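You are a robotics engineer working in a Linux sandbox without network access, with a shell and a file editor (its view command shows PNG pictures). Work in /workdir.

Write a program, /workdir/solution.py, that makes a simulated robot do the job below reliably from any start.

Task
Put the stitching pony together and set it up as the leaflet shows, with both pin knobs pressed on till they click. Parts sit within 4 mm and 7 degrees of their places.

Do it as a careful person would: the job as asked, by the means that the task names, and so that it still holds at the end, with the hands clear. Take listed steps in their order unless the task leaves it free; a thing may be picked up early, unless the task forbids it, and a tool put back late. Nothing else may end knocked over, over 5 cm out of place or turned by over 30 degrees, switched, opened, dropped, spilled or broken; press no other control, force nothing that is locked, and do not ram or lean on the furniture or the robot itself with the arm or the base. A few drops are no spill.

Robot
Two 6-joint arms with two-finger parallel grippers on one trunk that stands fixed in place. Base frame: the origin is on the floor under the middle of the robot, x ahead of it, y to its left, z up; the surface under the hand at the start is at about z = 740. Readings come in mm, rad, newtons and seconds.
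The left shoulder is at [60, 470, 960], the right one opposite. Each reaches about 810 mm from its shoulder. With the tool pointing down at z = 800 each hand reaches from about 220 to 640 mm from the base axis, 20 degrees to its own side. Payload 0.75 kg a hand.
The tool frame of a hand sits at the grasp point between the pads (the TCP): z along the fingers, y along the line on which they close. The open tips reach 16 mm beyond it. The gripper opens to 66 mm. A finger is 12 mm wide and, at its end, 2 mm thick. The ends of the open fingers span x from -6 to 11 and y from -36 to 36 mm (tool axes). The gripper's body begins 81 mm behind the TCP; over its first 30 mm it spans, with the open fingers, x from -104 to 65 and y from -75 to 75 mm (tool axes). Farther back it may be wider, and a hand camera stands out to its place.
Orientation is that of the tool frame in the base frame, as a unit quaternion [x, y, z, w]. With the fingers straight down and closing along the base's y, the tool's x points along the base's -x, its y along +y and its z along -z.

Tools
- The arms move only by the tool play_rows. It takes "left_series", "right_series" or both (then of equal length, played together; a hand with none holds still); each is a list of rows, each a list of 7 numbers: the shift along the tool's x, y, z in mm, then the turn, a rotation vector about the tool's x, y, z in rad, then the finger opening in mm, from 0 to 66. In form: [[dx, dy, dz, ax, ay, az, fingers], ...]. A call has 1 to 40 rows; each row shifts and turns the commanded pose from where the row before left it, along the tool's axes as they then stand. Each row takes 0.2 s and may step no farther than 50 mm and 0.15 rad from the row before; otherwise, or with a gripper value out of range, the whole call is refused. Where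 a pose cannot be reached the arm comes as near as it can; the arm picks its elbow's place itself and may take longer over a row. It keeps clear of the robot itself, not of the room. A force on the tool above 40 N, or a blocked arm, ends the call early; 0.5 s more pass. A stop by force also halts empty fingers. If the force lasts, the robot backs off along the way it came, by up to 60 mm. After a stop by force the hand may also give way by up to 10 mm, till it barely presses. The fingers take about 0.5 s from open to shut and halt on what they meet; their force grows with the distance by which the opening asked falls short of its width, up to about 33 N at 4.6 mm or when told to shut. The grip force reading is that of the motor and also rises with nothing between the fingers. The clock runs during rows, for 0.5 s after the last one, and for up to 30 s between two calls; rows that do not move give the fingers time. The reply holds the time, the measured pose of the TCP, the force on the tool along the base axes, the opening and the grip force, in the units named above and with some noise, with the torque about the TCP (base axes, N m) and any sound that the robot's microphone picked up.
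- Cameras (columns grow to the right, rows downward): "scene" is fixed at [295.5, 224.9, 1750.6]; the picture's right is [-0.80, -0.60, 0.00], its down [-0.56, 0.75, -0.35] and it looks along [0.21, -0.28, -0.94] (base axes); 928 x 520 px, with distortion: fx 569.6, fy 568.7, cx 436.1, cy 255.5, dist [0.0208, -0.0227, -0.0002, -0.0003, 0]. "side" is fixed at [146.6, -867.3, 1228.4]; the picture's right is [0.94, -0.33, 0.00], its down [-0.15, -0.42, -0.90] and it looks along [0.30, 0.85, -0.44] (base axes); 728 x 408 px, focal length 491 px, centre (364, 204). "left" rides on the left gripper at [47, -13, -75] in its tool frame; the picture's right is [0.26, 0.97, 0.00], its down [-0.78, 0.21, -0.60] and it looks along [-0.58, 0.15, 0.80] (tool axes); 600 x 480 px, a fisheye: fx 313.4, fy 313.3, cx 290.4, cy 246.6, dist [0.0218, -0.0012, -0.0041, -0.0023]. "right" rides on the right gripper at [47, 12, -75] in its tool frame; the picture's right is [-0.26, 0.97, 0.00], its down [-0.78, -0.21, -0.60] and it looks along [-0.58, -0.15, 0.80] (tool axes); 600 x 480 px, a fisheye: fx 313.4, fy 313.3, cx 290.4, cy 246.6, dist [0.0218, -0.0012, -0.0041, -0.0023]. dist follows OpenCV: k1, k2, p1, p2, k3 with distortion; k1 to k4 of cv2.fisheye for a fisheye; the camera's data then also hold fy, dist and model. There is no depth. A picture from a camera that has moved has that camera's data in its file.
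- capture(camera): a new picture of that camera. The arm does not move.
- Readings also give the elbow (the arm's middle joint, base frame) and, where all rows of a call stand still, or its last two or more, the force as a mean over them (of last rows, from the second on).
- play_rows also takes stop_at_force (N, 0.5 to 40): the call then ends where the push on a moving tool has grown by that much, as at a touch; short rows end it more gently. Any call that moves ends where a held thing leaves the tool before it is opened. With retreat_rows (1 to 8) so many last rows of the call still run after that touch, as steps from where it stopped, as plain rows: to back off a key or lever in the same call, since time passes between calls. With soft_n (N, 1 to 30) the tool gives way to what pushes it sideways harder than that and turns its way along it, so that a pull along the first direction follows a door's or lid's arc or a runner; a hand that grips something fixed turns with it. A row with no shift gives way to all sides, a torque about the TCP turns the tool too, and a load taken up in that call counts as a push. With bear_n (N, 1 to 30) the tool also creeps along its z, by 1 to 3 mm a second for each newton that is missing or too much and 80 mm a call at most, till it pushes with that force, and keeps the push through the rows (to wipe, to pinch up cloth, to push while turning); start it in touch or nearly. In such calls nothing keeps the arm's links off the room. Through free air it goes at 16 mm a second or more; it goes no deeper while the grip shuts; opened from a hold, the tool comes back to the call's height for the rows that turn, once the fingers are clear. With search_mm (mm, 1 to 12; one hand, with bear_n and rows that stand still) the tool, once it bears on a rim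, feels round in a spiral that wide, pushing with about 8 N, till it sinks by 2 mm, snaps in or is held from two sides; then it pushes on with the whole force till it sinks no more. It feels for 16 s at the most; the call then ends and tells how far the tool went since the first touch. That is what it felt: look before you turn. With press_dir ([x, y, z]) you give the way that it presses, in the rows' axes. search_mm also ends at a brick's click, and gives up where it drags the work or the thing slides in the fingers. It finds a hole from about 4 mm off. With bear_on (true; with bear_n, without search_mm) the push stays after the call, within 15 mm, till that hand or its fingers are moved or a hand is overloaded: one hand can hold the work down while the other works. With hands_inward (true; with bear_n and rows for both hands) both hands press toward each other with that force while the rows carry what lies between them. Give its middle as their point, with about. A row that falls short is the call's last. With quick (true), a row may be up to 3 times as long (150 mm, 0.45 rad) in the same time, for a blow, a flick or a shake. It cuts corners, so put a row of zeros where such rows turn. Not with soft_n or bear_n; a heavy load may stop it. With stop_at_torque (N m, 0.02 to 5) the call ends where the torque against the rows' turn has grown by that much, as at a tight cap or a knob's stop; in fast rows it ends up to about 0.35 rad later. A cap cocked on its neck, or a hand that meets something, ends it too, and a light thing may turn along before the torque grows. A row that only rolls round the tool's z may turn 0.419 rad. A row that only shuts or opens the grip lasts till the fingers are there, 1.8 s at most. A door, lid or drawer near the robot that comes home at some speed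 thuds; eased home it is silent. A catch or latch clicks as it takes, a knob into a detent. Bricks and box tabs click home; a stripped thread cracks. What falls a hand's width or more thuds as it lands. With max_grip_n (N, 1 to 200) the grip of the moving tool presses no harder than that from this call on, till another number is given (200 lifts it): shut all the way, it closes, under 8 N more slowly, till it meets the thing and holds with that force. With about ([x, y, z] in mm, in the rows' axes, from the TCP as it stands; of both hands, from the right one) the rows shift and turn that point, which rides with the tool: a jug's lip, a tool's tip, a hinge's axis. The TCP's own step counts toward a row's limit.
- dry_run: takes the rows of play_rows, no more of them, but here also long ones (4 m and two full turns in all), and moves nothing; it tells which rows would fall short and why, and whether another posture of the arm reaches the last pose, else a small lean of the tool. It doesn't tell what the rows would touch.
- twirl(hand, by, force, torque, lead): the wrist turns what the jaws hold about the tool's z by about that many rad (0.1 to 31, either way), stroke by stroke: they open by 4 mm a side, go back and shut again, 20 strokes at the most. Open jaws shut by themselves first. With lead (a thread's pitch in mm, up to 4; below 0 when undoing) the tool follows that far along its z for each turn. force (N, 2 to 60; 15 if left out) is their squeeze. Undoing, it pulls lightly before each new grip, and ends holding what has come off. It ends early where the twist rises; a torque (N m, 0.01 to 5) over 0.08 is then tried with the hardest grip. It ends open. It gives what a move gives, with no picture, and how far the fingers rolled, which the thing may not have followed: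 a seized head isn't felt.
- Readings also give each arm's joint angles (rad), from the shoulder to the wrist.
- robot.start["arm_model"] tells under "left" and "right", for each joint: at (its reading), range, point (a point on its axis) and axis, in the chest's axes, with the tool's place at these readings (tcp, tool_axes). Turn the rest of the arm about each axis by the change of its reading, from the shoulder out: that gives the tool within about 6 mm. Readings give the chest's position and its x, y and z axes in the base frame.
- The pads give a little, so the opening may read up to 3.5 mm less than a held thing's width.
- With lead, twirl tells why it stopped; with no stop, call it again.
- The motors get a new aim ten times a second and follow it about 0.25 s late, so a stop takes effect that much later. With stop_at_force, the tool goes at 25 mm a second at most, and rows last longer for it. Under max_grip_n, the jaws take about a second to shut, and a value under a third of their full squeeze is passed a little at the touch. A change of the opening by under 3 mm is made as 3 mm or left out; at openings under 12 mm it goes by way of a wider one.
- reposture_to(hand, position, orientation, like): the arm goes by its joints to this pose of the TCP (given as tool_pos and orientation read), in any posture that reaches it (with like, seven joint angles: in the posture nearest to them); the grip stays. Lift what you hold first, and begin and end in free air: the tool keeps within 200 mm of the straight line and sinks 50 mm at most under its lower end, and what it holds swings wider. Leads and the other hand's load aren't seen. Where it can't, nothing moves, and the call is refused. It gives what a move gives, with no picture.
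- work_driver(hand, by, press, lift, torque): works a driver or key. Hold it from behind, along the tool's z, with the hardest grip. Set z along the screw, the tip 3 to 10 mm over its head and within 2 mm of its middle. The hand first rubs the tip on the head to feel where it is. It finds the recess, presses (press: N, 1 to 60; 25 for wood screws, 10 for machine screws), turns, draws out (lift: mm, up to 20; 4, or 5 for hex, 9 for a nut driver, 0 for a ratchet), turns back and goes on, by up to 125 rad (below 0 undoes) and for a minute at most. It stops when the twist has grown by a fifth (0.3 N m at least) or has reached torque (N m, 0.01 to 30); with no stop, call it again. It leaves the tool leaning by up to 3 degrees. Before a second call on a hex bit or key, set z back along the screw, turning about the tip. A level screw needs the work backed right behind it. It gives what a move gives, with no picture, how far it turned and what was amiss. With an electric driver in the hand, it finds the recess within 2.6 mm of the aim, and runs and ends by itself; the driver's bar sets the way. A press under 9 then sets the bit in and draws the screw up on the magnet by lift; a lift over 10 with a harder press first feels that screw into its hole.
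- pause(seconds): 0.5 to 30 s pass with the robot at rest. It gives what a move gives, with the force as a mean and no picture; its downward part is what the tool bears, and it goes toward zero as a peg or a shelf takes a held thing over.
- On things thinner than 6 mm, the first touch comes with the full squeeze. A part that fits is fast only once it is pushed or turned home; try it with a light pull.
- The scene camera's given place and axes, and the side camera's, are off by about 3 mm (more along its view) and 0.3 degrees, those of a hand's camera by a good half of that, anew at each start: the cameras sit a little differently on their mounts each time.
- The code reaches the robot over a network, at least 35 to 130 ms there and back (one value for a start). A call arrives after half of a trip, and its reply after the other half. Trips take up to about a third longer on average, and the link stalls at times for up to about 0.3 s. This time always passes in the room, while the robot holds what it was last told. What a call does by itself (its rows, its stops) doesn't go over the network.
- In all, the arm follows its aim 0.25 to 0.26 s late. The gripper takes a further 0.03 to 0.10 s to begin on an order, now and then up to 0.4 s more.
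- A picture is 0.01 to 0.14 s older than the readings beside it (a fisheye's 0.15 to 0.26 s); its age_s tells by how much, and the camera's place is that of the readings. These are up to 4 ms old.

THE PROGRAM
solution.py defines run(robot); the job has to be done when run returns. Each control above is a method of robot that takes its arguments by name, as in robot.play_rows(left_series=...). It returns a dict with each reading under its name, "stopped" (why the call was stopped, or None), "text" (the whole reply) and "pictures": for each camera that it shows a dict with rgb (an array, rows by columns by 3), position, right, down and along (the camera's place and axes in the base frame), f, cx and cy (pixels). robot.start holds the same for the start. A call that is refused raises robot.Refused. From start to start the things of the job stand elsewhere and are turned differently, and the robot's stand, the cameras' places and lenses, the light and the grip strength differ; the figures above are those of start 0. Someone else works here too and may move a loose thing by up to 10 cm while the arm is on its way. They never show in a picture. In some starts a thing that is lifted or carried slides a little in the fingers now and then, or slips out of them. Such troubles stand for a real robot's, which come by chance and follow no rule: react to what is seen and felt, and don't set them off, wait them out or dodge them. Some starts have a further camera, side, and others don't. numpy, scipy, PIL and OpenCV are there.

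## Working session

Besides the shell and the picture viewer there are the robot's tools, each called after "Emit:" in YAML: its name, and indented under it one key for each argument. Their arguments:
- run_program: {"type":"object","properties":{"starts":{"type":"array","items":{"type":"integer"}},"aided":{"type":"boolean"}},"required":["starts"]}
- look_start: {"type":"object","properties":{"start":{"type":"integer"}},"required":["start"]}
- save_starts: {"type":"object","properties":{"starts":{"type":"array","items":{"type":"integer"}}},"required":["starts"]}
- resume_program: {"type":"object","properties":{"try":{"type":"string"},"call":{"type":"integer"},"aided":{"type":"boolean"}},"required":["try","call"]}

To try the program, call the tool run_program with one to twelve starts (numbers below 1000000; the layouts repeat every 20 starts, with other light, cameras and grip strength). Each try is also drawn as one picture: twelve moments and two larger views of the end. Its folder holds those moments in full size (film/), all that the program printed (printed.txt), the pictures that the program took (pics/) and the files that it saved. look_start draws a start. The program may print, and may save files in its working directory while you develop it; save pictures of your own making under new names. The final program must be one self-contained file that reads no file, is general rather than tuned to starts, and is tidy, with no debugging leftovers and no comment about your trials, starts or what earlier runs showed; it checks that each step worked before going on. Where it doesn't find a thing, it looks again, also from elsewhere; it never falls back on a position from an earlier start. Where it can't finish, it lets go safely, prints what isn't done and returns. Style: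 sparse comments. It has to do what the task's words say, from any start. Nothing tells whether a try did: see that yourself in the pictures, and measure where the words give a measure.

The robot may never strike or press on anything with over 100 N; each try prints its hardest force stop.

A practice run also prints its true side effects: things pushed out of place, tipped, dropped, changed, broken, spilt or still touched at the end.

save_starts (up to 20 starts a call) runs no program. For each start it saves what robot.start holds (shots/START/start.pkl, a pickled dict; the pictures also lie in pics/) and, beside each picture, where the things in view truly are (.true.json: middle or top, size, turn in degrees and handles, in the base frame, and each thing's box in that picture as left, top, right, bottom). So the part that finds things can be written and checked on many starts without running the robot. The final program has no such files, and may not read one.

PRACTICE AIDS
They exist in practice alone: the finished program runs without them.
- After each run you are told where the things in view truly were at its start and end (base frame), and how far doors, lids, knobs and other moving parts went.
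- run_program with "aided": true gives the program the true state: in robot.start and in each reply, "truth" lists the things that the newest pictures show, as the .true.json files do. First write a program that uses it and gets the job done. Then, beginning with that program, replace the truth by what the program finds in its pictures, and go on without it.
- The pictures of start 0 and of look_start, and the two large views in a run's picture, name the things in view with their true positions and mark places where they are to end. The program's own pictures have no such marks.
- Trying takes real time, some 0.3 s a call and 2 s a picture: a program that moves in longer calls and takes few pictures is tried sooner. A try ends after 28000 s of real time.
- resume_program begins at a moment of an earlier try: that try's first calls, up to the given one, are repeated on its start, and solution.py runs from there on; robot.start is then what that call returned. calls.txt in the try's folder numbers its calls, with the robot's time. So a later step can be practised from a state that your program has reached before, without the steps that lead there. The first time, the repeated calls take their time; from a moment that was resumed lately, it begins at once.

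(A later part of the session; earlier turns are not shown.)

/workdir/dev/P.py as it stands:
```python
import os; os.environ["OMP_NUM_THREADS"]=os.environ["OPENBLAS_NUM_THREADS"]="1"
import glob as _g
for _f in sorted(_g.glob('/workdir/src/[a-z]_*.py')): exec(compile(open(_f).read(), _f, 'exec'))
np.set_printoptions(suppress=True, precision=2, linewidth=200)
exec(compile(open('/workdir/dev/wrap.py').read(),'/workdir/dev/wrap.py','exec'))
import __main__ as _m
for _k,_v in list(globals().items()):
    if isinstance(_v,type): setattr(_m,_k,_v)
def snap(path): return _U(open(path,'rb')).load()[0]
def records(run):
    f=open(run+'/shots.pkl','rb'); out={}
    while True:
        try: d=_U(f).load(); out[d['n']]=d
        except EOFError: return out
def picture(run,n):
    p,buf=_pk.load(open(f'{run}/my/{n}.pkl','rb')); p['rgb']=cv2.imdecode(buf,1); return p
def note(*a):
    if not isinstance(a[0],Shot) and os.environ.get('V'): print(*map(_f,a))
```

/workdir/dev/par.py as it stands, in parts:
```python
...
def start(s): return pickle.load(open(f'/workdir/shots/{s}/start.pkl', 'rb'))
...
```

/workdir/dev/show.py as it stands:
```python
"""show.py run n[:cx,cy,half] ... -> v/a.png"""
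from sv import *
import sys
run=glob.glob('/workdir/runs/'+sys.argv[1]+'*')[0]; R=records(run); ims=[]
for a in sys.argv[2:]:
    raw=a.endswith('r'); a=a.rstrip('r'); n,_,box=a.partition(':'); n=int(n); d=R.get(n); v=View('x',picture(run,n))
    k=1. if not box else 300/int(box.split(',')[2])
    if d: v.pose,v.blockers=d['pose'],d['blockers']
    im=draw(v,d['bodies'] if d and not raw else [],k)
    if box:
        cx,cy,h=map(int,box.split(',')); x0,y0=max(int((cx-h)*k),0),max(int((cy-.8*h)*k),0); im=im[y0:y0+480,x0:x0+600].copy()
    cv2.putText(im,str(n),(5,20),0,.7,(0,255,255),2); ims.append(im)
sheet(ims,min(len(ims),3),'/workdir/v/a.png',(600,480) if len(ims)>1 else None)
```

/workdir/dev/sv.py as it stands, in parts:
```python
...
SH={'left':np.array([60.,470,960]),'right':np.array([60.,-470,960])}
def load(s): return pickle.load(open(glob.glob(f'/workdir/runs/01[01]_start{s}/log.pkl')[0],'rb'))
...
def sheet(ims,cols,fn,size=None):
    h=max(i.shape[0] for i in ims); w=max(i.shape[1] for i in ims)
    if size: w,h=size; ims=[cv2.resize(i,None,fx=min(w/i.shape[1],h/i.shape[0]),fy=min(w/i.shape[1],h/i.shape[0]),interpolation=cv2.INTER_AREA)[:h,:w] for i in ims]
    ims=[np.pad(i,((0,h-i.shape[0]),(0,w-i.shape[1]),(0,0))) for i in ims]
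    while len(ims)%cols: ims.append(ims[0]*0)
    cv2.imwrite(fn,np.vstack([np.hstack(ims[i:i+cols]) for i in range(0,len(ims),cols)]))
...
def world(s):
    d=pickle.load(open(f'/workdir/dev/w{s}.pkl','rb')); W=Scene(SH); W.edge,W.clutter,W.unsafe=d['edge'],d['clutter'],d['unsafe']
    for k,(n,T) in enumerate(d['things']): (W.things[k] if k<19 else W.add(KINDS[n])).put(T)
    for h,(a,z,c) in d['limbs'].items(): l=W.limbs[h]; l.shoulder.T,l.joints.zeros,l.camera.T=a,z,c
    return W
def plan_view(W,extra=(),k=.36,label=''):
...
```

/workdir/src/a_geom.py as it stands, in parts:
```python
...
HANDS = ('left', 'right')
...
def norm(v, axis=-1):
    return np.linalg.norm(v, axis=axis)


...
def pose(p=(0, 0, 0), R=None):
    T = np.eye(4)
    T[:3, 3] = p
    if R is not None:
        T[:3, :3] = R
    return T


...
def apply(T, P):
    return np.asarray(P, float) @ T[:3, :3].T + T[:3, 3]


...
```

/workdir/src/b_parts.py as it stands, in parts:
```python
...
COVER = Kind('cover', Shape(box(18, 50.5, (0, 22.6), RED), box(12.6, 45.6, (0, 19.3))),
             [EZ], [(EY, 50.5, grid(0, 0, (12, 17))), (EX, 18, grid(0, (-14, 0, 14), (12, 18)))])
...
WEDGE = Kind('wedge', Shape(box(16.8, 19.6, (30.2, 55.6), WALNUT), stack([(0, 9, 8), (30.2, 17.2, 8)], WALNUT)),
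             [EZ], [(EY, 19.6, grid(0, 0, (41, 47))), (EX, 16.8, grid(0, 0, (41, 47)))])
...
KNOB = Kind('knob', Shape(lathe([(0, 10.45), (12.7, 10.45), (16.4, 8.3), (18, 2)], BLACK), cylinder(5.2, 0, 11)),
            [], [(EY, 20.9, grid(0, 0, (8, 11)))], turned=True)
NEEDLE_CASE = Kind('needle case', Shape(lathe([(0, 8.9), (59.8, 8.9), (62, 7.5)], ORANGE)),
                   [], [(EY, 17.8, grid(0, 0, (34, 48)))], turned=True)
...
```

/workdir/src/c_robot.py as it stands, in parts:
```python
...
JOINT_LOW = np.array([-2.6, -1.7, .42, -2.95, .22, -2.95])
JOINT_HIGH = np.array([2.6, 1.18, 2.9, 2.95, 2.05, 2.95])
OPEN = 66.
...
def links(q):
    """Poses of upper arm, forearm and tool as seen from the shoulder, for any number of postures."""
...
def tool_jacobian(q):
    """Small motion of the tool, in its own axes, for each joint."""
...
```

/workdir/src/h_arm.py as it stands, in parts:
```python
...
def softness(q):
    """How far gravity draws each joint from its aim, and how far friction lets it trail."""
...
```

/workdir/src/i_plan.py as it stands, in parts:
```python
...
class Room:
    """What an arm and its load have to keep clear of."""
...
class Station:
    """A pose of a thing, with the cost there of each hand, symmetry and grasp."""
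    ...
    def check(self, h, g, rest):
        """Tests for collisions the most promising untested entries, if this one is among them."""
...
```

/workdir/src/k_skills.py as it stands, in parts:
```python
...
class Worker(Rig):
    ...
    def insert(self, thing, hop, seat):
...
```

```bash
cd /workdir/dev; cat t13.py t14.py sv.py t10.py; ls *.pkl; python3 - <<'E'
import pickle
s=pickle.load(open('/workdir/shots/0/start.pkl','rb'))
print(s['arm_model']['right']['range'], s['arm_model']['left']['range'])
E
```

```text
from sv import *
import sys
for s in map(int,sys.argv[1:]):
    W=world(s); W.things=W.things[:21]; t=time.time(); out=[]
    for step in leaflet_steps():
        todo=list(step)
        while todo:
            best=None
            for th in [p for p in W.parts if not p.seated and any(p.kind is x.kind for x in todo)]:
                room=Room(W,[th]); st=Station(W,th.kind,th.pose,room)
                seats=[x for x in todo if x.kind is th.kind]; B=W.base.pose
                goals=[Station(W,th.kind,B@x.T,room,B[:3,:3]@x.out,x.travel,3.) for x in seats]
                hops=chain(st,goals,most=1,ceiling=9) or chain(st,goals,relay_stations(W,th,room))
                if hops and (best is None or hops[0].cost<best[0][0].cost): best=(hops,th,seats[goals.index(hops[-1].end)])
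                why=f'FAIL({th.kind.name} pick{int(np.isfinite(st.cost).sum())} seat{[int(np.isfinite(g.cost).sum()) for g in goals]})'
                last=(th,seats[0])
            if best: hops,th,seat=best; out.append(th.kind.name[:3]+''.join(h.hand[0].upper() for h in hops)+f'{hops[0].cost-HOP*len(hops):.0f}')
            else: th,seat=last; out.append(why)
            th.T=W.base.pose@seat.T; th.seated=True; todo.remove(seat)
    print(s,round(time.time()-t),' '.join(out),flush=True)
from sv import *
for s in range(20):
    W=world(s); out=[]
    for th in W.parts:
        room=Room(W,[th]+W.things[21:]); st=Station(W,th.kind,th.pose,room); n=int(np.isfinite(st.cost).sum())
        c=apply(th.pose,th.shape.middle); r=min(norm(c[:2]-SH[h][:2]) for h in HANDS)
        while np.isfinite(st.cost).any():
            h,_,g=np.unravel_index(st.cost.argmin(),st.cost.shape)
            if not st.check(h,g,0*st.grasps.cost): break
        if st.cost.min()>5: out.append(f'{th.kind.name} r{r:.0f} n{n} {st.cost.min():.0f}')
    print(s,out)
W=world(2); W.things=W.things[:21]; B=W.base.pose
for step in leaflet_steps():
  for x in step:
    th=[p for p in W.parts if p.kind is x.kind and not p.seated][0]
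    if x.kind in (WASHER,NEEDLE_CASE):
        room=Room(W,[th]); a=Station(W,th.kind,th.pose,room); b=Station(W,th.kind,B@x.T,room,B[:3,:3]@x.out,x.travel,3.); R=relay_stations(W,th,room)
        print(th.kind.name,chain(a,[b],R),len(R),[(int(np.isfinite(z.cost).sum()),int(z.checked.sum()),int((z.checked&np.isfinite(z.cost)).sum())) for z in (a,b)],sum(r.checked.any() for r in R),np.percentile([np.isfinite(r.cost).sum() for r in R],[10,50,90]))
    th.T=B@x.T; th.seated=True
from P import *
import pickle, glob, json, time
SH={'left':np.array([60.,470,960]),'right':np.array([60.,-470,960])}
def load(s): return pickle.load(open(glob.glob(f'/workdir/runs/01[01]_start{s}/log.pkl')[0],'rb'))
def truth(s): return json.load(open(f'/workdir/shots/{s % 20}/pics/000_scene.true.json'))['things']
def shots(s, W=None):
    W = W or Scene(SH); out=[]
    for name,pic,rd in load(s):
        for h,(q,w) in rd.items(): W.limbs[h].read(q,w)
        out.append(Shot(W,name,pic))
    return W,out
def draw(shot, bodies, scale=1., blockers=False, label=None, colours=None):
    im=cv2.resize(shot.rgb[:,:,::-1],None,fx=scale,fy=scale,interpolation=cv2.INTER_CUBIC)
    for k in range(len(bodies)):
        o=Outline(shot,shot.pose,bodies,k,3/scale,shot.blockers)
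        if len(o.index):
            for u,v in (shot.lens.project(apply(inv(shot.pose)@bodies[k][1],o.points))+.5)*scale-.5: cv2.circle(im,(int(u*16),int(v*16)),11,colours[k] if colours else (255,255,0),-1,cv2.LINE_AA,4)
    if blockers:
        m=np.zeros(shot.rgb.shape[:2],np.uint8)
        for sh,T in shot.blockers: silhouette(shot,shot.pose,sh,T,m,1)
        m=cv2.resize(m,im.shape[1::-1],interpolation=cv2.INTER_NEAREST); im[cv2.morphologyEx(m,cv2.MORPH_GRADIENT,np.ones((2,2),np.uint8))>0]=(0,255,255)
    if label is not None: cv2.putText(im,str(label),(5,20),0,.7,(0,255,255),2)
    return im
def sheet(ims,cols,fn,size=None):
    h=max(i.shape[0] for i in ims); w=max(i.shape[1] for i in ims)
    if size: w,h=size; ims=[cv2.resize(i,None,fx=min(w/i.shape[1],h/i.shape[0]),fy=min(w/i.shape[1],h/i.shape[0]),interpolation=cv2.INTER_AREA)[:h,:w] for i in ims]
    ims=[np.pad(i,((0,h-i.shape[0]),(0,w-i.shape[1]),(0,0))) for i in ims]
    while len(ims)%cols: ims.append(ims[0]*0)
    cv2.imwrite(fn,np.vstack([np.hstack(ims[i:i+cols]) for i in range(0,len(ims),cols)]))
KINDS={k.name:k for k in (BASE,RACK,TRAY,BAR,JAW,SPACER,COVER,BLUE_REEL,GOLD_REEL,NEEDLE_CASE,WAX,WEDGE,WASHER,KNOB,PIN,LEAFLET)}
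def world(s):
    d=pickle.load(open(f'/workdir/dev/w{s}.pkl','rb')); W=Scene(SH); W.edge,W.clutter,W.unsafe=d['edge'],d['clutter'],d['unsafe']
    for k,(n,T) in enumerate(d['things']): (W.things[k] if k<19 else W.add(KINDS[n])).put(T)
    for h,(a,z,c) in d['limbs'].items(): l=W.limbs[h]; l.shoulder.T,l.joints.zeros,l.camera.T=a,z,c
    return W
def plan_view(W,extra=(),k=.36,label=''):
    im=np.full((int(760*k),int(1400*k),3),200,np.uint8); px=lambda P: np.int32(np.c_[(720-P[:,1])*k,(960-P[:,0])*k])
    for P,c in ((W.unsafe,(170,170,170)),(W.clutter,(255,0,255))):
        for u,v in px(P): cv2.circle(im,(int(u),int(v)),1,c,-1)
    cols=[(20,50,110),(60,160,230),(0,0,230),(0,0,0),(120,120,120),(255,255,255),(230,0,0),(0,130,130),(0,90,255),(0,230,230),(0,160,0)]
    for sh,T in sorted(W.bodies()+list(extra),key=lambda b:apply(b[1],b[0].middle)[2]-1000*(b[0] is LEAFLET.shape)):
        for p in sh.pieces:
            if p.mat is not None: cv2.fillConvexPoly(im,cv2.convexHull(px(apply(T,p.verts))),cols[sh.mats[1] if len(sh.mats)==4 and sh.mats[0]==CREAM else p.mat])
    cv2.line(im,(0,int((960-W.edge[0])*k)),(2000,int((960-W.edge[0])*k)),(0,0,0)); cv2.putText(im,str(label),(5,20),0,.7,(0,0,200),2); return im
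from t4 import *
side=sys.argv[1]=='1'
for s in map(int,sys.argv[2:]):
    t=time.time(); W,S=shots(s); S=S[:14]
    if not side: del S[1]
    ok=W.calibrate(S); t1=time.time()-t; W.chart(S)
    bad=[f'{th.kind.name} {err(s,W,th.kind,th.pose):.0f} m{th.merit:.2f}' for th in W.parts if not th.found or err(s,W,th.kind,th.pose)>3.5 and th.kind not in (KNOB,PIN)]
    pin=min(err(s,W,PIN,th.pose) for th in W.parts[-2:])
    print(s,ok,round(t1),round(time.time()-t),''.join(str(int(th.merit*10)) for th in W.things[:17]),len(W.things)-19,round(pin),bad,flush=True)
    if side: pickle.dump(dict(things=[(t.kind.name,t.pose) for t in W.things],edge=W.edge,clutter=W.clutter,unsafe=W.unsafe,limbs={h:(l.shoulder.T,l.joints.zeros,l.camera.T) for h,l in W.limbs.items()}),open(f'w{s}.pkl','wb'))
colours.pkl
init.pkl
rows.pkl
st2.pkl
st3.pkl
st4.pkl
st5.pkl
st6.pkl
w0.pkl
w1.pkl
w10.pkl
w11.pkl
w12.pkl
w13.pkl
w14.pkl
w15.pkl
w16.pkl
w17.pkl
w18.pkl
w19.pkl
w2.pkl
w3.pkl
w4.pkl
w5.pkl
w6.pkl
w7.pkl
w8.pkl
w9.pkl
[[-3.05433, 3.05433], [-1.81514, 1.22173], [0.0, 0.0], [0.03491, 3.10669], [-3.05433, 3.05433], [-1.8326, 2.19911], [-3.05433, 3.05433]] [[-3.05433, 3.05433], [-1.81514, 1.22173], [0.0, 0.0], [0.03491, 3.10669], [-3.05433, 3.05433], [-1.8326, 2.19911], [-3.05433, 3.05433]]
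```

```bash
cd /workdir/dev; sed -i 's/JOINT_HIGH = np.array(\[2.6, 1.18,/JOINT_HIGH = np.array([2.6, 1.225,/' ../src/c_robot.py; (time python3 t13.py 0 1 2 3 4 5 6 7 8 9) > /tmp/a.txt 2>&1 & (python3 t13.py 10 11 12 13 14 15 16 17 18 19 > /tmp/b.txt 2>&1); wait; cat /tmp/a.txt /tmp/b.txt
```

```text
0 13 spaL2 jawL1 jawLL11 covR1 covR6 draR4 wasRL5 wedLLL7 reeL0 reeL0 golR1 bluRL1 knoL2 knoR2 neeR0 beeR1
1 12 spaL0 jawL1 FAIL(jaw pick0 seat[976]) covR3 covRL3 draR4 FAIL(washer pick0 seat[1250]) wedL1 reeL0 reeL0 golR1 bluRL1 knoL2 knoR3 neeLR1 beeLR4
2 14 spaL0 jawL1 jawLL6 covR3 covRR4 draRR9 wasL4 FAIL(wedge pick0 seat[298]) reeL0 reeL0 golRL1 bluRL1 knoL1 knoL2 beeR1 FAIL(needle case pick2190 seat[1050])
3 14 spaR0 jawL1 jawLL7 covR1 covR2 draR4 wasLL3 wedRL4 reeL0 reeL0 golR1 bluRL1 knoR2 knoRL3 beeR1 FAIL(needle case pick1972 seat[1914])
4 24 spaL0 jawL0 jawLL7 covRR3 covRR6 draRR9 wasRL3 wedL1 reeL0 reeL0 bluRL1 golRL1 knoL1 knoRL7 beeR4 FAIL(needle case pick1700 seat[1060])
5 9 spaL0 jawL1 FAIL(jaw pick0 seat[940]) covR1 covR3 draR4 wasL2 wedL1 reeL0 reeL0 golR1 bluRL1 knoR2 knoL3 beeR1 neeLR1
6 10 spaL0 jawL1 jawL5 covRL2 covRL5 FAIL(draw bar pick122 seat[2]) FAIL(washer pick0 seat[1463]) wedL1 reeL0 reeL0 bluL0 golRL1 knoL2 FAIL(knob pick0 seat[2993]) beeR2 FAIL(needle case pick1768 seat[888])
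7 12 spaL1 jawL5 FAIL(jaw pick9 seat[736]) covR1 covR2 draR4 wasLL4 wedL1 reeL0 reeL0 golR0 bluRL1 knoR1 knoR4 neeR0 beeR1
8 12 spaL0 jawL1 jawLL7 covL1 covR2 draR4 wasRL4 wedRL3 reeL0 reeL0 golR1 bluRL1 knoR3 knoRL3 beeR1 FAIL(needle case pick196 seat[1830])
9 22 spaL0 FAIL(jaw pick0 seat[632, 800]) FAIL(jaw pick0 seat[800]) covR2 covRLL5 draRR9 wasRL4 wedRL3 reeL0 reeL0 golRL1 bluRL1 knoL2 knoRL4 beeR2 FAIL(needle case pick1890 seat[1116])

real	2m23.069s
user	2m21.600s
sys	0m0.335s
10 13 spaL0 jawL4 FAIL(jaw pick0 seat[244]) covRL7 FAIL(cover pick154 seat[66]) draRL11 FAIL(washer pick906 seat[0]) FAIL(wedge pick386 seat[18]) reeL2 reeR2 bluR0 golR1 knoR1 knoR2 FAIL(beeswax pick416 seat[82]) FAIL(needle case pick2324 seat[1388])
11 13 spaL0 jawL1 jawLL7 covR1 covR3 draR4 wasRL5 wedL1 reeL0 reeL0 golR1 bluRL1 knoR2 knoRL3 neeR0 beeLR4
12 16 spaLL1 jawL0 jawLL5 covR1 covLL4 draR4 wasRL3 wedL1 reeL0 reeL0 golR0 bluRL1 knoL1 knoR2 neeR0 beeR1
13 23 spaL0 jawL1 jawL4 covRL2 covLL5 FAIL(draw bar pick136 seat[54]) wasRL4 wedL1 reeL0 reeL0 bluL0 golL1 knoL1 knoRL2 beeR3 FAIL(needle case pick918 seat[1768])
14 21 FAIL(spacer pick0 seat[1172]) jawL1 jawL4 covRL2 covRL3 draRR9 wasRL5 wedRL3 reeL0 reeL0 golRL1 bluRL1 knoRL2 FAIL(knob pick0 seat[2144]) beeR1 FAIL(needle case pick2534 seat[880])
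15 7 spaR0 jawL1 jawL4 covR1 covR6 draRL9 wasR3 wedR1 reeR0 reeR0 golR0 bluR1 knoR1 knoR3 beeRL3 FAIL(needle case pick1956 seat[1654])
16 21 spaL2 jawL1 jawL4 covRL5 covRL5 FAIL(draw bar pick108 seat[0]) wasL4 wedRL3 reeL0 reeL0 bluL1 golRL1 knoL1 knoRL3 beeR2 FAIL(needle case pick1524 seat[422])
17 17 FAIL(spacer pick0 seat[768]) jawL1 jawL3 covRL3 FAIL(cover pick0 seat[610]) FAIL(draw bar pick72 seat[0]) wasL3 wedRL3 reeL0 reeL0 golL1 bluRL1 knoRL2 knoRL7 beeR3 FAIL(needle case pick964 seat[170])
18 20 spaL0 jawL1 jawLL6 covR1 covRR3 draR4 wasRL3 wedRL3 reeL0 reeL0 bluL0 golR1 knoR2 knoRL4 FAIL(beeswax pick0 seat[716]) FAIL(needle case pick566 seat[1958])
19 19 spaL0 jawL0 jawL1 covL1 covR2 draRR9 wasL3 wedL1 reeL0 reeL0 golRL1 bluRL1 knoL1 knoRL2 beeR2 neeLR1
```

```bash
cd /workdir/dev; cat > t14.py <<'E'
from sv import *
ims=[]
for s in range(20):
    W=world(s); W.things=W.things[:21]; out=[]
    for th in W.parts:
        room=Room(W,[th]); st=Station(W,th.kind,th.pose,room); n=int(np.isfinite(st.cost).sum())
        c=apply(th.pose,th.shape.middle); r=min(norm(c[:2]-SH[h][:2]) for h in HANDS)
        while np.isfinite(st.cost).any():
            h,_,g=np.unravel_index(st.cost.argmin(),st.cost.shape)
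            if not st.check(h,g,0*st.grasps.cost): break
        if st.cost.min()>5: out.append(f'{th.kind.name} {c.round()} r{r:.0f} n{n} {st.cost.min():.0f}')
    print(s,out,[t.kind.name for t in W.parts if t.kind in (NEEDLE_CASE,KNOB,COVER,WEDGE) and t.pose[2,2]<.9],flush=True)
    ims.append(plan_view(W,label=s))
sheet(ims,4,'/workdir/v/a.png')
E
python3 t14.py
```

```text
0 ['jaw [663.00  63.00 754.00] r727 n1 inf'] ['wedge']
1 ['jaw [663.00 231.00 749.00] r649 n0 inf'] []
2 ['wedge [ 503.00 -307.00  749.00] r472 n28 inf'] ['needle case', 'wedge']
3 [] ['needle case']
4 ['beeswax [ 726.00 -174.00  752.00] r729 n8 inf', 'knob [653.00 -40.00 749.00] r732 n2 inf'] ['needle case']
5 ['jaw [413.00 325.00 749.00] r382 n119 inf'] []
6 ['knob [623.00  32.00 749.00] r714 n28 inf'] ['needle case']
7 ['jaw [629.00 -43.00 770.00] r711 n9 inf'] []
8 [] ['needle case']
9 ['jaw [632.00 118.00 754.00] r672 n0 inf', 'jaw [716.00 348.00 754.00] r668 n0 inf'] ['cover', 'needle case']
10 ['jaw [767.00 347.00 754.00] r717 n0 inf'] ['needle case']
11 ['jaw [360.00 313.00 749.00] r339 n177 inf'] []
12 ['cover [574.00   8.00 751.00] r691 n12 inf'] []
13 [] ['needle case']
14 ['spacer [389.00 373.00 762.00] r343 n236 inf'] ['needle case']
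15 [] ['needle case']
16 [] ['needle case']
17 ['spacer [739.00 363.00 781.00] r688 n212 inf', 'cover [ 762.00 -290.00  751.00] r725 n0 inf', 'knob [ 702.00 -127.00  749.00] r728 n2 inf'] ['needle case']
18 ['beeswax [587.00 -22.00 752.00] r692 n10 inf'] ['needle case']
19 [] []
```

View /workdir/v/a.png

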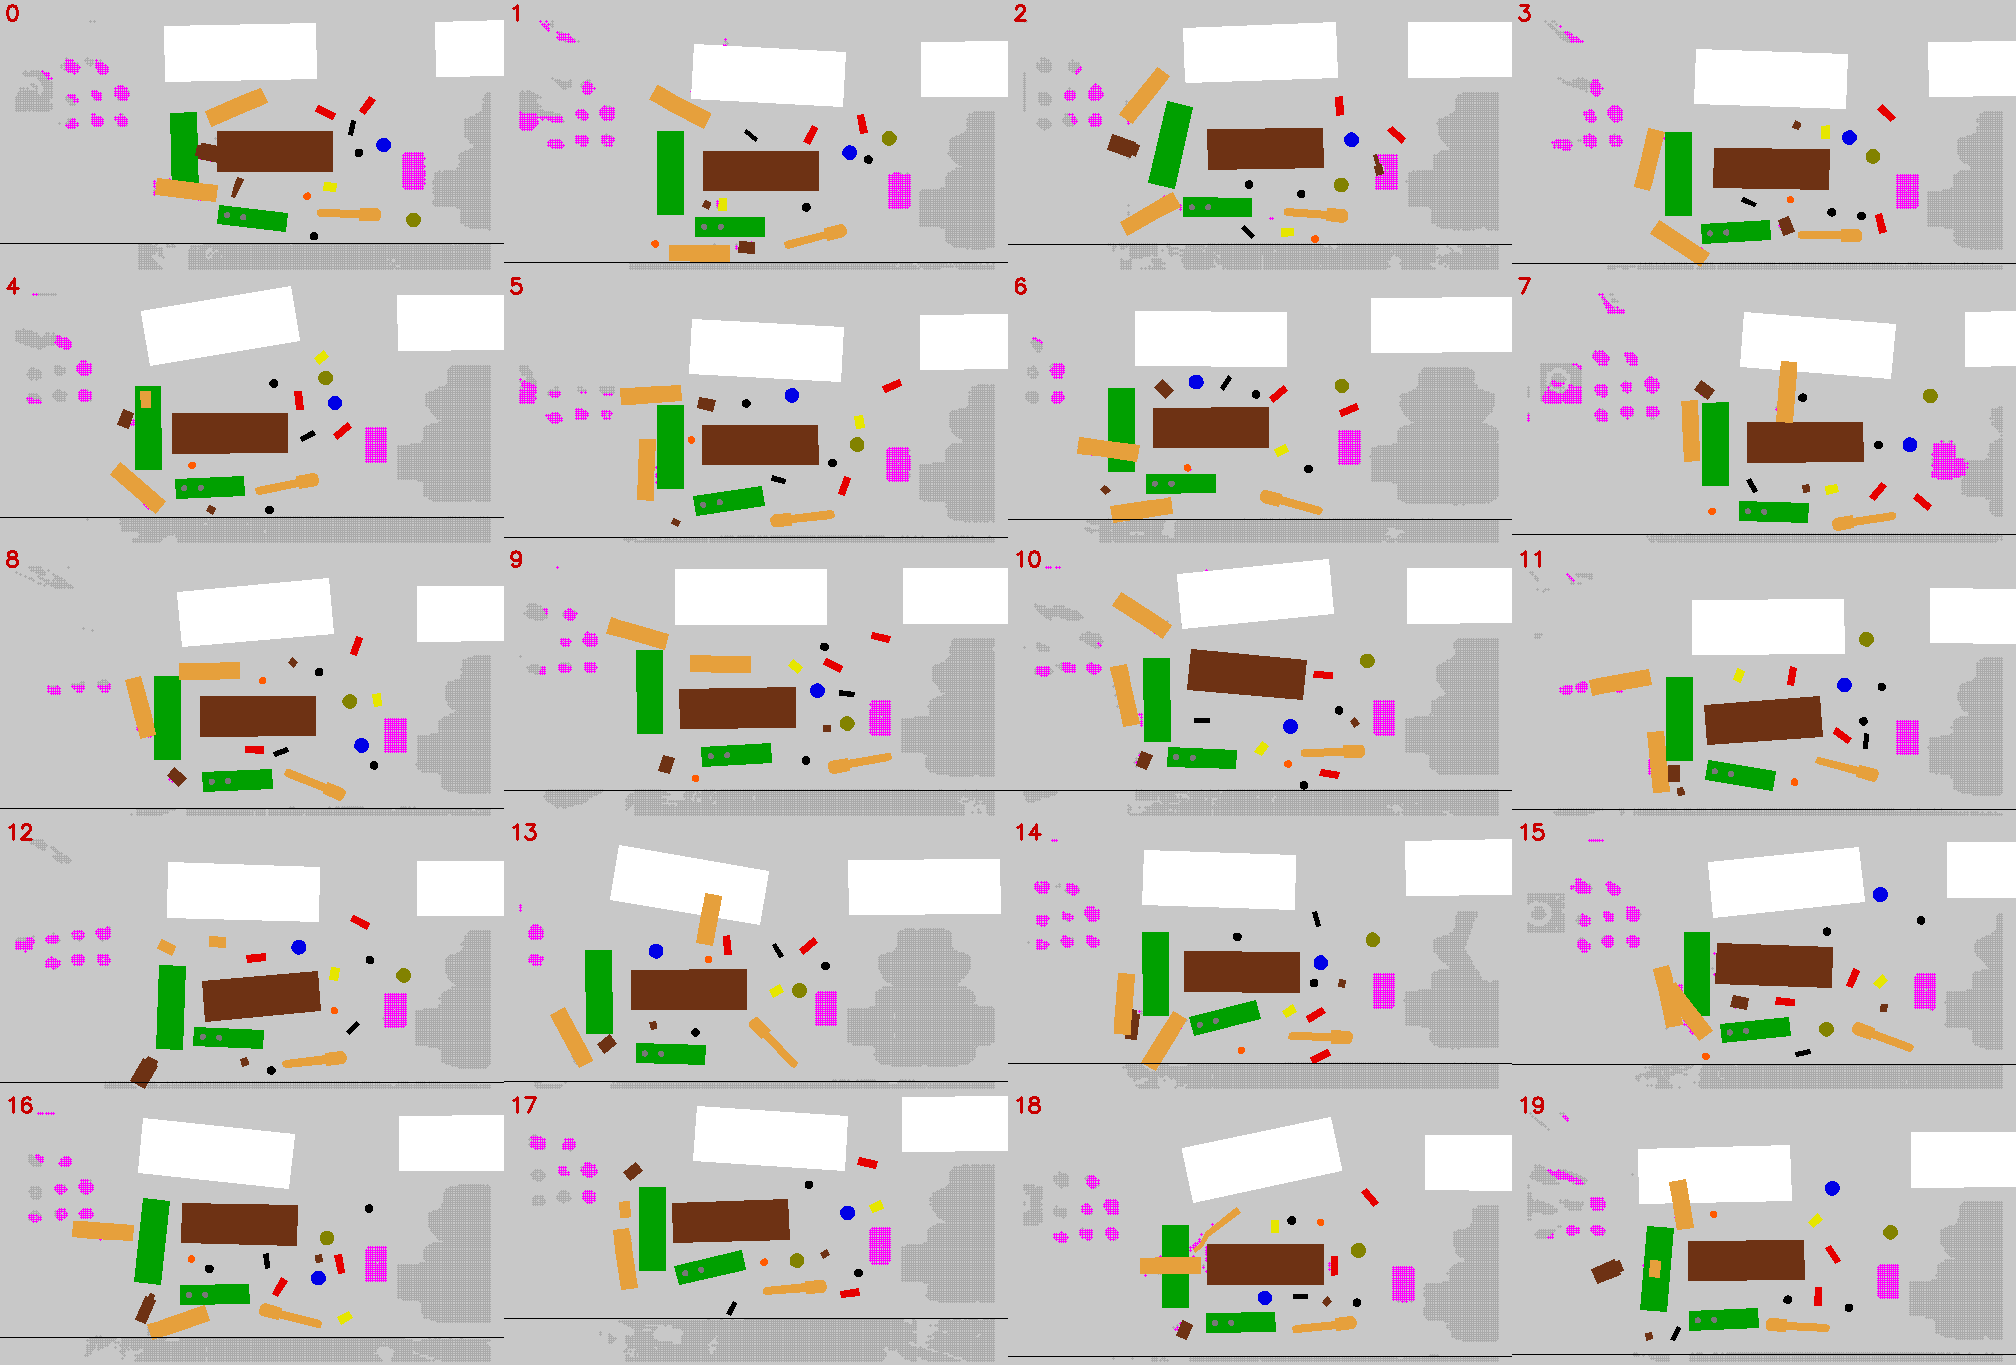

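```bash
cd /workdir/dev; cat f2.py | head -30; python3 - <<'E'
import pickle
L=pickle.load(open('/workdir/runs/013_start8/log.pkl','rb'))
print(len(L),type(L[0])); print(L[5])
E
grep -h TEXT ../runs/016*/log.txt | cut -c1-260 | sort | uniq -c | sort -rn | head
```

```text
from sv import *
np.set_printoptions(precision=1)
for s in (8,21):
    L=pickle.load(open(f'/workdir/runs/013_start{s}/log.pkl','rb'))
    for h in HANDS:
        R=[r for r in L if r['hand']==h]
        Q=np.array([r['q'] for r in R]); A=np.array([r['aim'] for r in R]); D=A-np.array([r['before'] for r in R]); tag=np.array([r['tag'] for r in R]); e=(Q-A)*1e3
        up,fo,to=links(Q); rad=lambda P: (P[:,0]*np.cos(Q[:,0])+P[:,1]*np.sin(Q[:,0]))/1e3
        hand=to[:,:3,3]-100*to[:,:3,2]; wrist=to[:,:3,3]-200*to[:,:3,2]
        el=rad(fo[:,:3,3]); g=[0*el, .55*el+.3*rad(wrist)+.35*rad(hand), .3*(rad(wrist)-el)+.35*(rad(hand)-el)]
        Jz=np.array([(links(q)[2][:3,:3]@tool_jacobian(q)[:3])[2] for q in Q])/-1e3
        g+= [Jz[:,3],Jz[:,4],0*el]
        m=np.isin(tag,['big','mid','back'])
        print(s,h)
        for j in range(6):
            k=m&(np.abs(D[:,j])>.035); d=np.sign(D[k,j])
            X=np.c_[np.ones(k.sum()),g[j][k],-d,-d*np.abs(g[j][k])]; c=np.linalg.lstsq(X,e[k,j],rcond=None)[0]
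            res=e[k,j]-X@c
            kk=np.flatnonzero(np.isin(tag,['small','tiny'])); dq=(Q[kk,j]-Q[kk-1,j])*np.sign(D[kk,j])*1e3
            print('  J',j+1,c,'res',res.std().round(1),'by tag',np.array([(-res*d)[tag[k]==t].mean() for t in ('big','mid','back')]),'g',g[j].min().round(2),g[j].max().round(2),' small',np.array([dq[tag[kk]=='small'].mean(),dq[tag[kk]=='small'].std()]),'tiny',np.array([dq[tag[kk]=='tiny'].mean(),dq[tag[kk]=='tiny'].std()]))
        kk=np.flatnonzero(np.isin(tag,['small','tiny']))
        err=np.array([between(links(Q[k-1]+D[k])[2],links(Q[k])[2])*np.repeat([1,1e3],3) for k in kk]); print('  tool err of small steps',err.std(0))
        raw=np.array([between(links(Q[k-1])[2],links(Q[k])[2])*np.repeat([1,1e3],3) for k in np.flatnonzero(tag=='wait')]); print('  wait',np.sqrt((raw**2).mean(0)))
212 <class 'dict'>
{'hand': 'left', 'tag': 'small', 'before': array([-1.00713741, -0.06554016,  1.73227232,  0.01033244,  1.05587039,
        2.21563274]), 'aim': array([-1.00513741, -0.06754016,  1.73027232,  0.00833244,  1.05787039,
        2.21763274]), 'q': array([-1.01269731, -0.04232611,  1.74211134,  0.0165322 ,  1.05974383,
        2.21104178]), 'F': array([ 0.3,  0.4, -3.1]), 'M': array([-0.14, -0.12,  0.01]), 'mean': [1.0, -1.61, -2.36], 't': 18.9, 'stopped': None}
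```

```bash
cd /workdir/dev; cat > /tmp/k.py <<'E'
import sys; sys.path.insert(0,'/workdir/dev')
from sv import *
for s in (8,21):
    L=pickle.load(open(f'/workdir/runs/013_start{s}/log.pkl','rb'))
    for h in HANDS:
        R=[r for r in L if r['hand']==h and r['mean'] is not None] or [r for r in L if r['hand']==h]
        tau=[]
        for r in R:
            T=links(r['q'])[2][:3,:3]; J=tool_jacobian(r['q'])
            tau.append(J.T@np.r_[T.T@np.array(r['mean'] if r['mean'] is not None else r['F']),T.T@r['M']*1e3]/1e3)
        tau=np.array(tau); Q=np.array([r['q'] for r in R]); e=Q-np.array([r['aim'] for r in R])-softness(Q)[0]
        print(s,h,len(R))
        for j in range(6):
            c=np.polyfit(e[:,j],tau[:,j],1); print('  J',j+1,c.round(2),'r',np.corrcoef(e[:,j],tau[:,j])[0,1].round(2), (tau[:,j].std()/e[:,j].std()).round(0))
E
python3 /tmp/k.py; head -50 ../runs/016_start28/log.txt | cut -c1-200; grep -c . ../runs/016_start28/calls.txt; sed -n 100,104p ../runs/016_start28/calls.txt | cut -c1-400
```

```text
8 left 106
  J 1 [ 3.77 -0.22] r 0.05 74.0
  J 2 [0.15 0.92] r 0.0 66.0
  J 3 [15.49  0.19] r 0.14 107.0
  J 4 [ 6.12 -0.07] r 0.11 53.0
  J 5 [11.64 -0.34] r 0.13 90.0
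  J 6 [1.10 0.00] r 0.17 6.0
8 right 106
  J 1 [15.26 -0.02] r 0.13 119.0
  J 2 [-3.37  0.70] r -0.05 66.0
  J 3 [4.33 0.34] r 0.04 113.0
  J 4 [12.07 -0.03] r 0.27 45.0
  J 5 [22.17 -0.19] r 0.21 104.0
  J 6 [1.85 0.00] r 0.26 7.0
21 left 106
  J 1 [ 9.80 -0.01] r 0.17 56.0
  J 2 [0.70 1.08] r 0.01 73.0
  J 3 [8.87 0.51] r 0.07 120.0
  J 4 [ 7.74 -0.03] r 0.12 65.0
  J 5 [ 1.02 -0.21] r 0.01 105.0
  J 6 [-0.24 -0.00] r -0.04 6.0
21 right 106
  J 1 [19.07 -0.03] r 0.13 146.0
  J 2 [-4.09  0.64] r -0.07 55.0
  J 3 [5.07 0.13] r 0.05 110.0
  J 4 [11.72 -0.03] r 0.27 44.0
  J 5 [14.57 -0.26] r 0.13 112.0
  J 6 [-0.22 -0.00] r -0.03 7.0
0/0 == advance cpu 1.23 t 0.00
3/0 travel right miss [6.3 -0.1 1.6 -2.8 0.4 -1.5]
4/0 travel left miss [-6.1 5.7 -3.0 5.3 -0.1 -2.3]
7/2 travel left miss [-0.4 -1.5 1.6 -2.2 -5.0 -0.7]
9/3 travel left miss [0.3 -4.2 3.3 0.5 -4.6 3.2]
11/4 travel left miss [-0.9 -3.5 3.2 3.9 3.4 -4.1]
13/5 travel left miss [2.2 0.9 -5.1 -3.2 -1.8 -5.1]
15/6 travel left miss [1.8 -1.9 2.3 -0.1 -4.5 2.5]
17/7 travel left miss [-0.4 0.7 0.6 1.4 -2.3 -1.6]
19/8 travel left miss [-0.1 4.3 1.0 1.2 -8.2 1.4]
20/8 travel right miss [4.9 -8.3 15.1 -0.2 -13.6 3.7]
22/9 travel right miss [0.1 -7.4 8.6 2.0 -4.2 -0.2]
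24/10 travel right miss [-1.8 3.1 -1.3 -4.2 1.1 -1.5]
26/11 travel right miss [-1.7 3.4 -4.9 0.3 -3.6 2.2]
28/12 travel right miss [0.4 -0.8 -1.3 -1.5 -0.7 5.6]
30/13 travel right miss [2.8 4.6 -8.2 -4.3 4.0 8.6]
32/14 travel right miss [-0.6 4.0 -5.9 -2.6 2.1 -3.2]
32/14 == advance cpu 29.01 t 65.80
32/14 PLAN spacer (left) 4.04 grasp [10.9 0.0 49.6] [-0.4 -0.0 -0.9] 43.80
33/14 travel left miss [-0.9 -1.5 1.2 2.5 0.5 1.8]
34/15     look left spacer (True 0.97 98 0.44) [0.2 0.4 0.0 0.0 0.0 0.3]
34/15     look left base (True 0.94 259 0.85) [-0.0 0.0 0.0 0.0 0.0 -0.0]
37/16     look left spacer (True 0.96 98 0.72) [-0.0 -0.0 0.0 0.0 0.0 0.0]
37/16   settle 0 [0.3 -0.8 2.7] 0.25 [-1.8 -1.3 -7.9 1.2 12.5 0.1]
38/16   settle 0 [-0.7 0.2 1.0] 0.19 [-1.6 -1.9 0.5 1.3 4.0 -3.1]
40/17     look left spacer (True 0.95 98 0.72) [-0.1 0.1 -0.0 0.0 0.0 0.0]
41/17   gripped 43.40 43.80
42/18     look left spacer (True 0.98 98 0.82) [-0.9 -0.1 -0.1 -0.3 0.8 0.2]
45/19     look left spacer (True 0.96 98 0.35) [-0.6 0.1 -0.0 0.1 0.5 -0.0]
45/19   lifted 43.40 [0.5 -0.2 -0.8 -0.3 -1.1 0.1]
46/19 travel left miss [-0.2 2.8 -7.3 -3.9 -0.8 2.9]
47/20     look left base (True 0.89 277 1.55) [-0.0 -0.0 -0.0 -0.0 -0.0 0.0]
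47/20     look left spacer (True 0.94 98 0.45) [0.1 0.2 -0.2 0.2 -0.2 -0.2]
48/20 travel right miss [-0.2 1.6 -1.8 -0.6 1.5 3.8]
49/21     look right base (True 0.81 434 0.57) [-0.0 0.0 -0.0 0.0 0.0 -0.0]
49/21     look right spacer (True 0.79 238 1.75) [-0.1 -0.3 0.7 -0.2 0.2 0.1]
49/21   settle 0 [0.3 -2.6 4.8] 0.35 [-2.2 2.7 -20.5 0.5 14.1 -1.9]
50/21   settle 1 [0.2 0.4 -0.7] 0.30 [-0.3 1.4 -1.2 3.0 0.6 -5.8]
52/22     look left base (True 0.85 301 0.69) [-0.0 0.0 -0.0 0.0 -0.0 -0.0]
52/22     look left spacer (True 0.92 98 0.72) [0.0 0.1 -0.1 0.1 0.0 0.0]
53/23     look right base (True 0.77 409 0.47) [0.0 -0.0 -0.0 0.0 0.0 -0.0]
53/23     look right spacer (True 0.72 246 0.84) [-0.0 -0.0 0.1 -0.0 0.0 -0.1]
53/23   doubt [0.4 0.2 0.2 0.2 0.3 0.2]
53/23   settle 0 [0.1 0.8 3.3] 0.36 [0.1 -7.5 3.1 3.0 3.2 -8.1]
54/23   settle 1 [0.5 0.3 -0.9] 0.25 [-0.1 2.0 -1.4 3.0 -0.6 2.3]
55/23   settle 2 [0.2 0.2 -0.9] 0.23 [0.1 1.9 -1.0 0.8 -0.2 3.9]
56/23   enter 11 [-0.3 0.4 1.3] [6.7 -6.7 0.5]
57/23   enter 8 [0.5 -1.2 4.2] [-7.6 5.6 2.6]
58/23   enter 4 [0.3 -1.8 2.0] [2.7 -3.7 1.2]
59/23   enter 0 [-0.1 -1.9 3.8] [-4.4 3.9 2.0]
662
100 182.5 s play_rows
101 183.3 s play_rows
102 184.1 s play_rows
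103 184.8 s play_rows
104 186.0 s play_rows
```

```bash
cd /workdir/dev; tail -22 ../runs/016_start28/log.txt | cut -c1-200; grep -n "reel (" ../runs/016_start28/log.txt | cut -c1-120 | head -30
```

```text
652/182     look right base (True 0.81 229 0.76) [-0.0 -0.0 0.0 0.0 -0.0 0.0]
652/182     look right reel pin (True 0.83 25 2.05) [-0.1 -0.0 0.5 0.1 -0.1 -0.1]
652/182     look right gold reel (False 0.35 190 0.30) [0.0 0.0 0.0 0.0 0.0 0.0]
653/183     look left base (True 0.82 154 0.94) [-0.0 -0.0 -0.0 0.0 -0.0 0.0]
653/183     look left reel pin (False 0.26 20 0.73) [0.0 0.0 0.0 0.0 0.0 0.0]
653/183     look left gold reel (True 0.57 118 0.60) [-0.4 -0.5 -0.1 0.0 -0.5 -0.1]
653/183   before release [-0.6 -0.7 -1.0 0.2 -0.5 0.2]
658/184     look right base (True 0.82 269 0.73) [0.1 -0.1 -0.0 0.0 0.0 0.1]
658/184     look right reel pin (True 0.59 31 0.79) [0.0 0.0 0.0 -0.0 0.1 -0.1]
658/184     look right gold reel (False 0.51 196 0.91) [0.0 0.0 0.0 0.0 0.0 0.0]
659/185     look left base (True 0.83 217 0.42) [-0.0 -0.1 -0.0 -0.0 -0.0 -0.0]
659/185     look left reel pin (True 0.88 21 0.35) [-0.0 -0.0 0.0 0.0 0.0 -0.0]
659/185     look left gold reel (True 0.65 142 0.78) [-0.1 -0.8 1.3 0.0 0.5 -0.1]
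659/185   seated gold reel [-0.8 0.1 0.0 -0.3 0.0 0.2]
659/185 == advance cpu 72.24 t 849.60
659/185 PLAN blue reel (right left) 8.65 grasp [3.0 0.0 27.5] [0.0 0.0 -1.0] 35.60
660/185 travel left miss [6.8 -3.8 4.7 -1.9 7.9 8.5]
661/185 travel right miss [3.1 -2.9 -15.3 8.2 3.5 6.1]
662/186     look right blue reel (False 0.16 179 0.87) [0.0 0.0 0.0 0.0 0.0 0.0]
662/186     look right base None [0.0 0.0 0.0 0.0 0.0 0.0]
662/186 CRASH Traceback (most recent call last):|  File "solution.py", line 2158, in run|    try: _run(robot)|         ~~~~^^^^^^^|  File "solution.py", line 2096, in run|    while job.advance():|    
662/186 == end cpu 73.93 t 859.90
675:602/172 PLAN gold reel (right) 5.10 grasp [6.7 3.8 42.7] [-0.7 -0.4 -0.6] 35.60
678:605/173     look right gold reel (True 0.58 216 0.59) [0.6 0.6 -0.0 -0.0 0.0 -0.9]
680:608/174     look right gold reel (False 0.51 225 1.38) [0.0 0.0 0.0 0.0 0.0 0.0]
686:614/175     look right gold reel (False 0.55 228 0.70) [0.0 0.0 0.0 0.0 0.0 0.0]
688:616/176     look right gold reel (False 0.50 206 0.52) [0.0 0.0 0.0 0.0 0.0 0.0]
689:619/177     look right gold reel (False 0.54 203 1.69) [0.0 0.0 0.0 0.0 0.0 0.0]
694:621/178     look right gold reel (False 0.45 206 0.49) [0.0 0.0 0.0 0.0 0.0 0.0]
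698:623/179     look left gold reel (False 0.47 168 0.83) [0.0 0.0 0.0 0.0 0.0 0.0]
707:630/180     look right gold reel (False 0.45 206 0.49) [0.0 0.0 0.0 0.0 0.0 0.0]
710:631/181     look left gold reel (False 0.46 168 1.04) [0.0 0.0 0.0 0.0 0.0 0.0]
734:652/182     look right gold reel (False 0.35 190 0.30) [0.0 0.0 0.0 0.0 0.0 0.0]
737:653/183     look left gold reel (True 0.57 118 0.60) [-0.4 -0.5 -0.1 0.0 -0.5 -0.1]
741:658/184     look right gold reel (False 0.51 196 0.91) [0.0 0.0 0.0 0.0 0.0 0.0]
744:659/185     look left gold reel (True 0.65 142 0.78) [-0.1 -0.8 1.3 0.0 0.5 -0.1]
747:659/185 PLAN blue reel (right left) 8.65 grasp [3.0 0.0 27.5] [0.0 0.0 -1.0] 35.60
750:662/186     look right blue reel (False 0.16 179 0.87) [0.0 0.0 0.0 0.0 0.0 0.0]
```

```bash
cd /workdir/dev; python3 show.py 016_start28 186 186r 174 174r 179 179r
```

```text
(no output)
```

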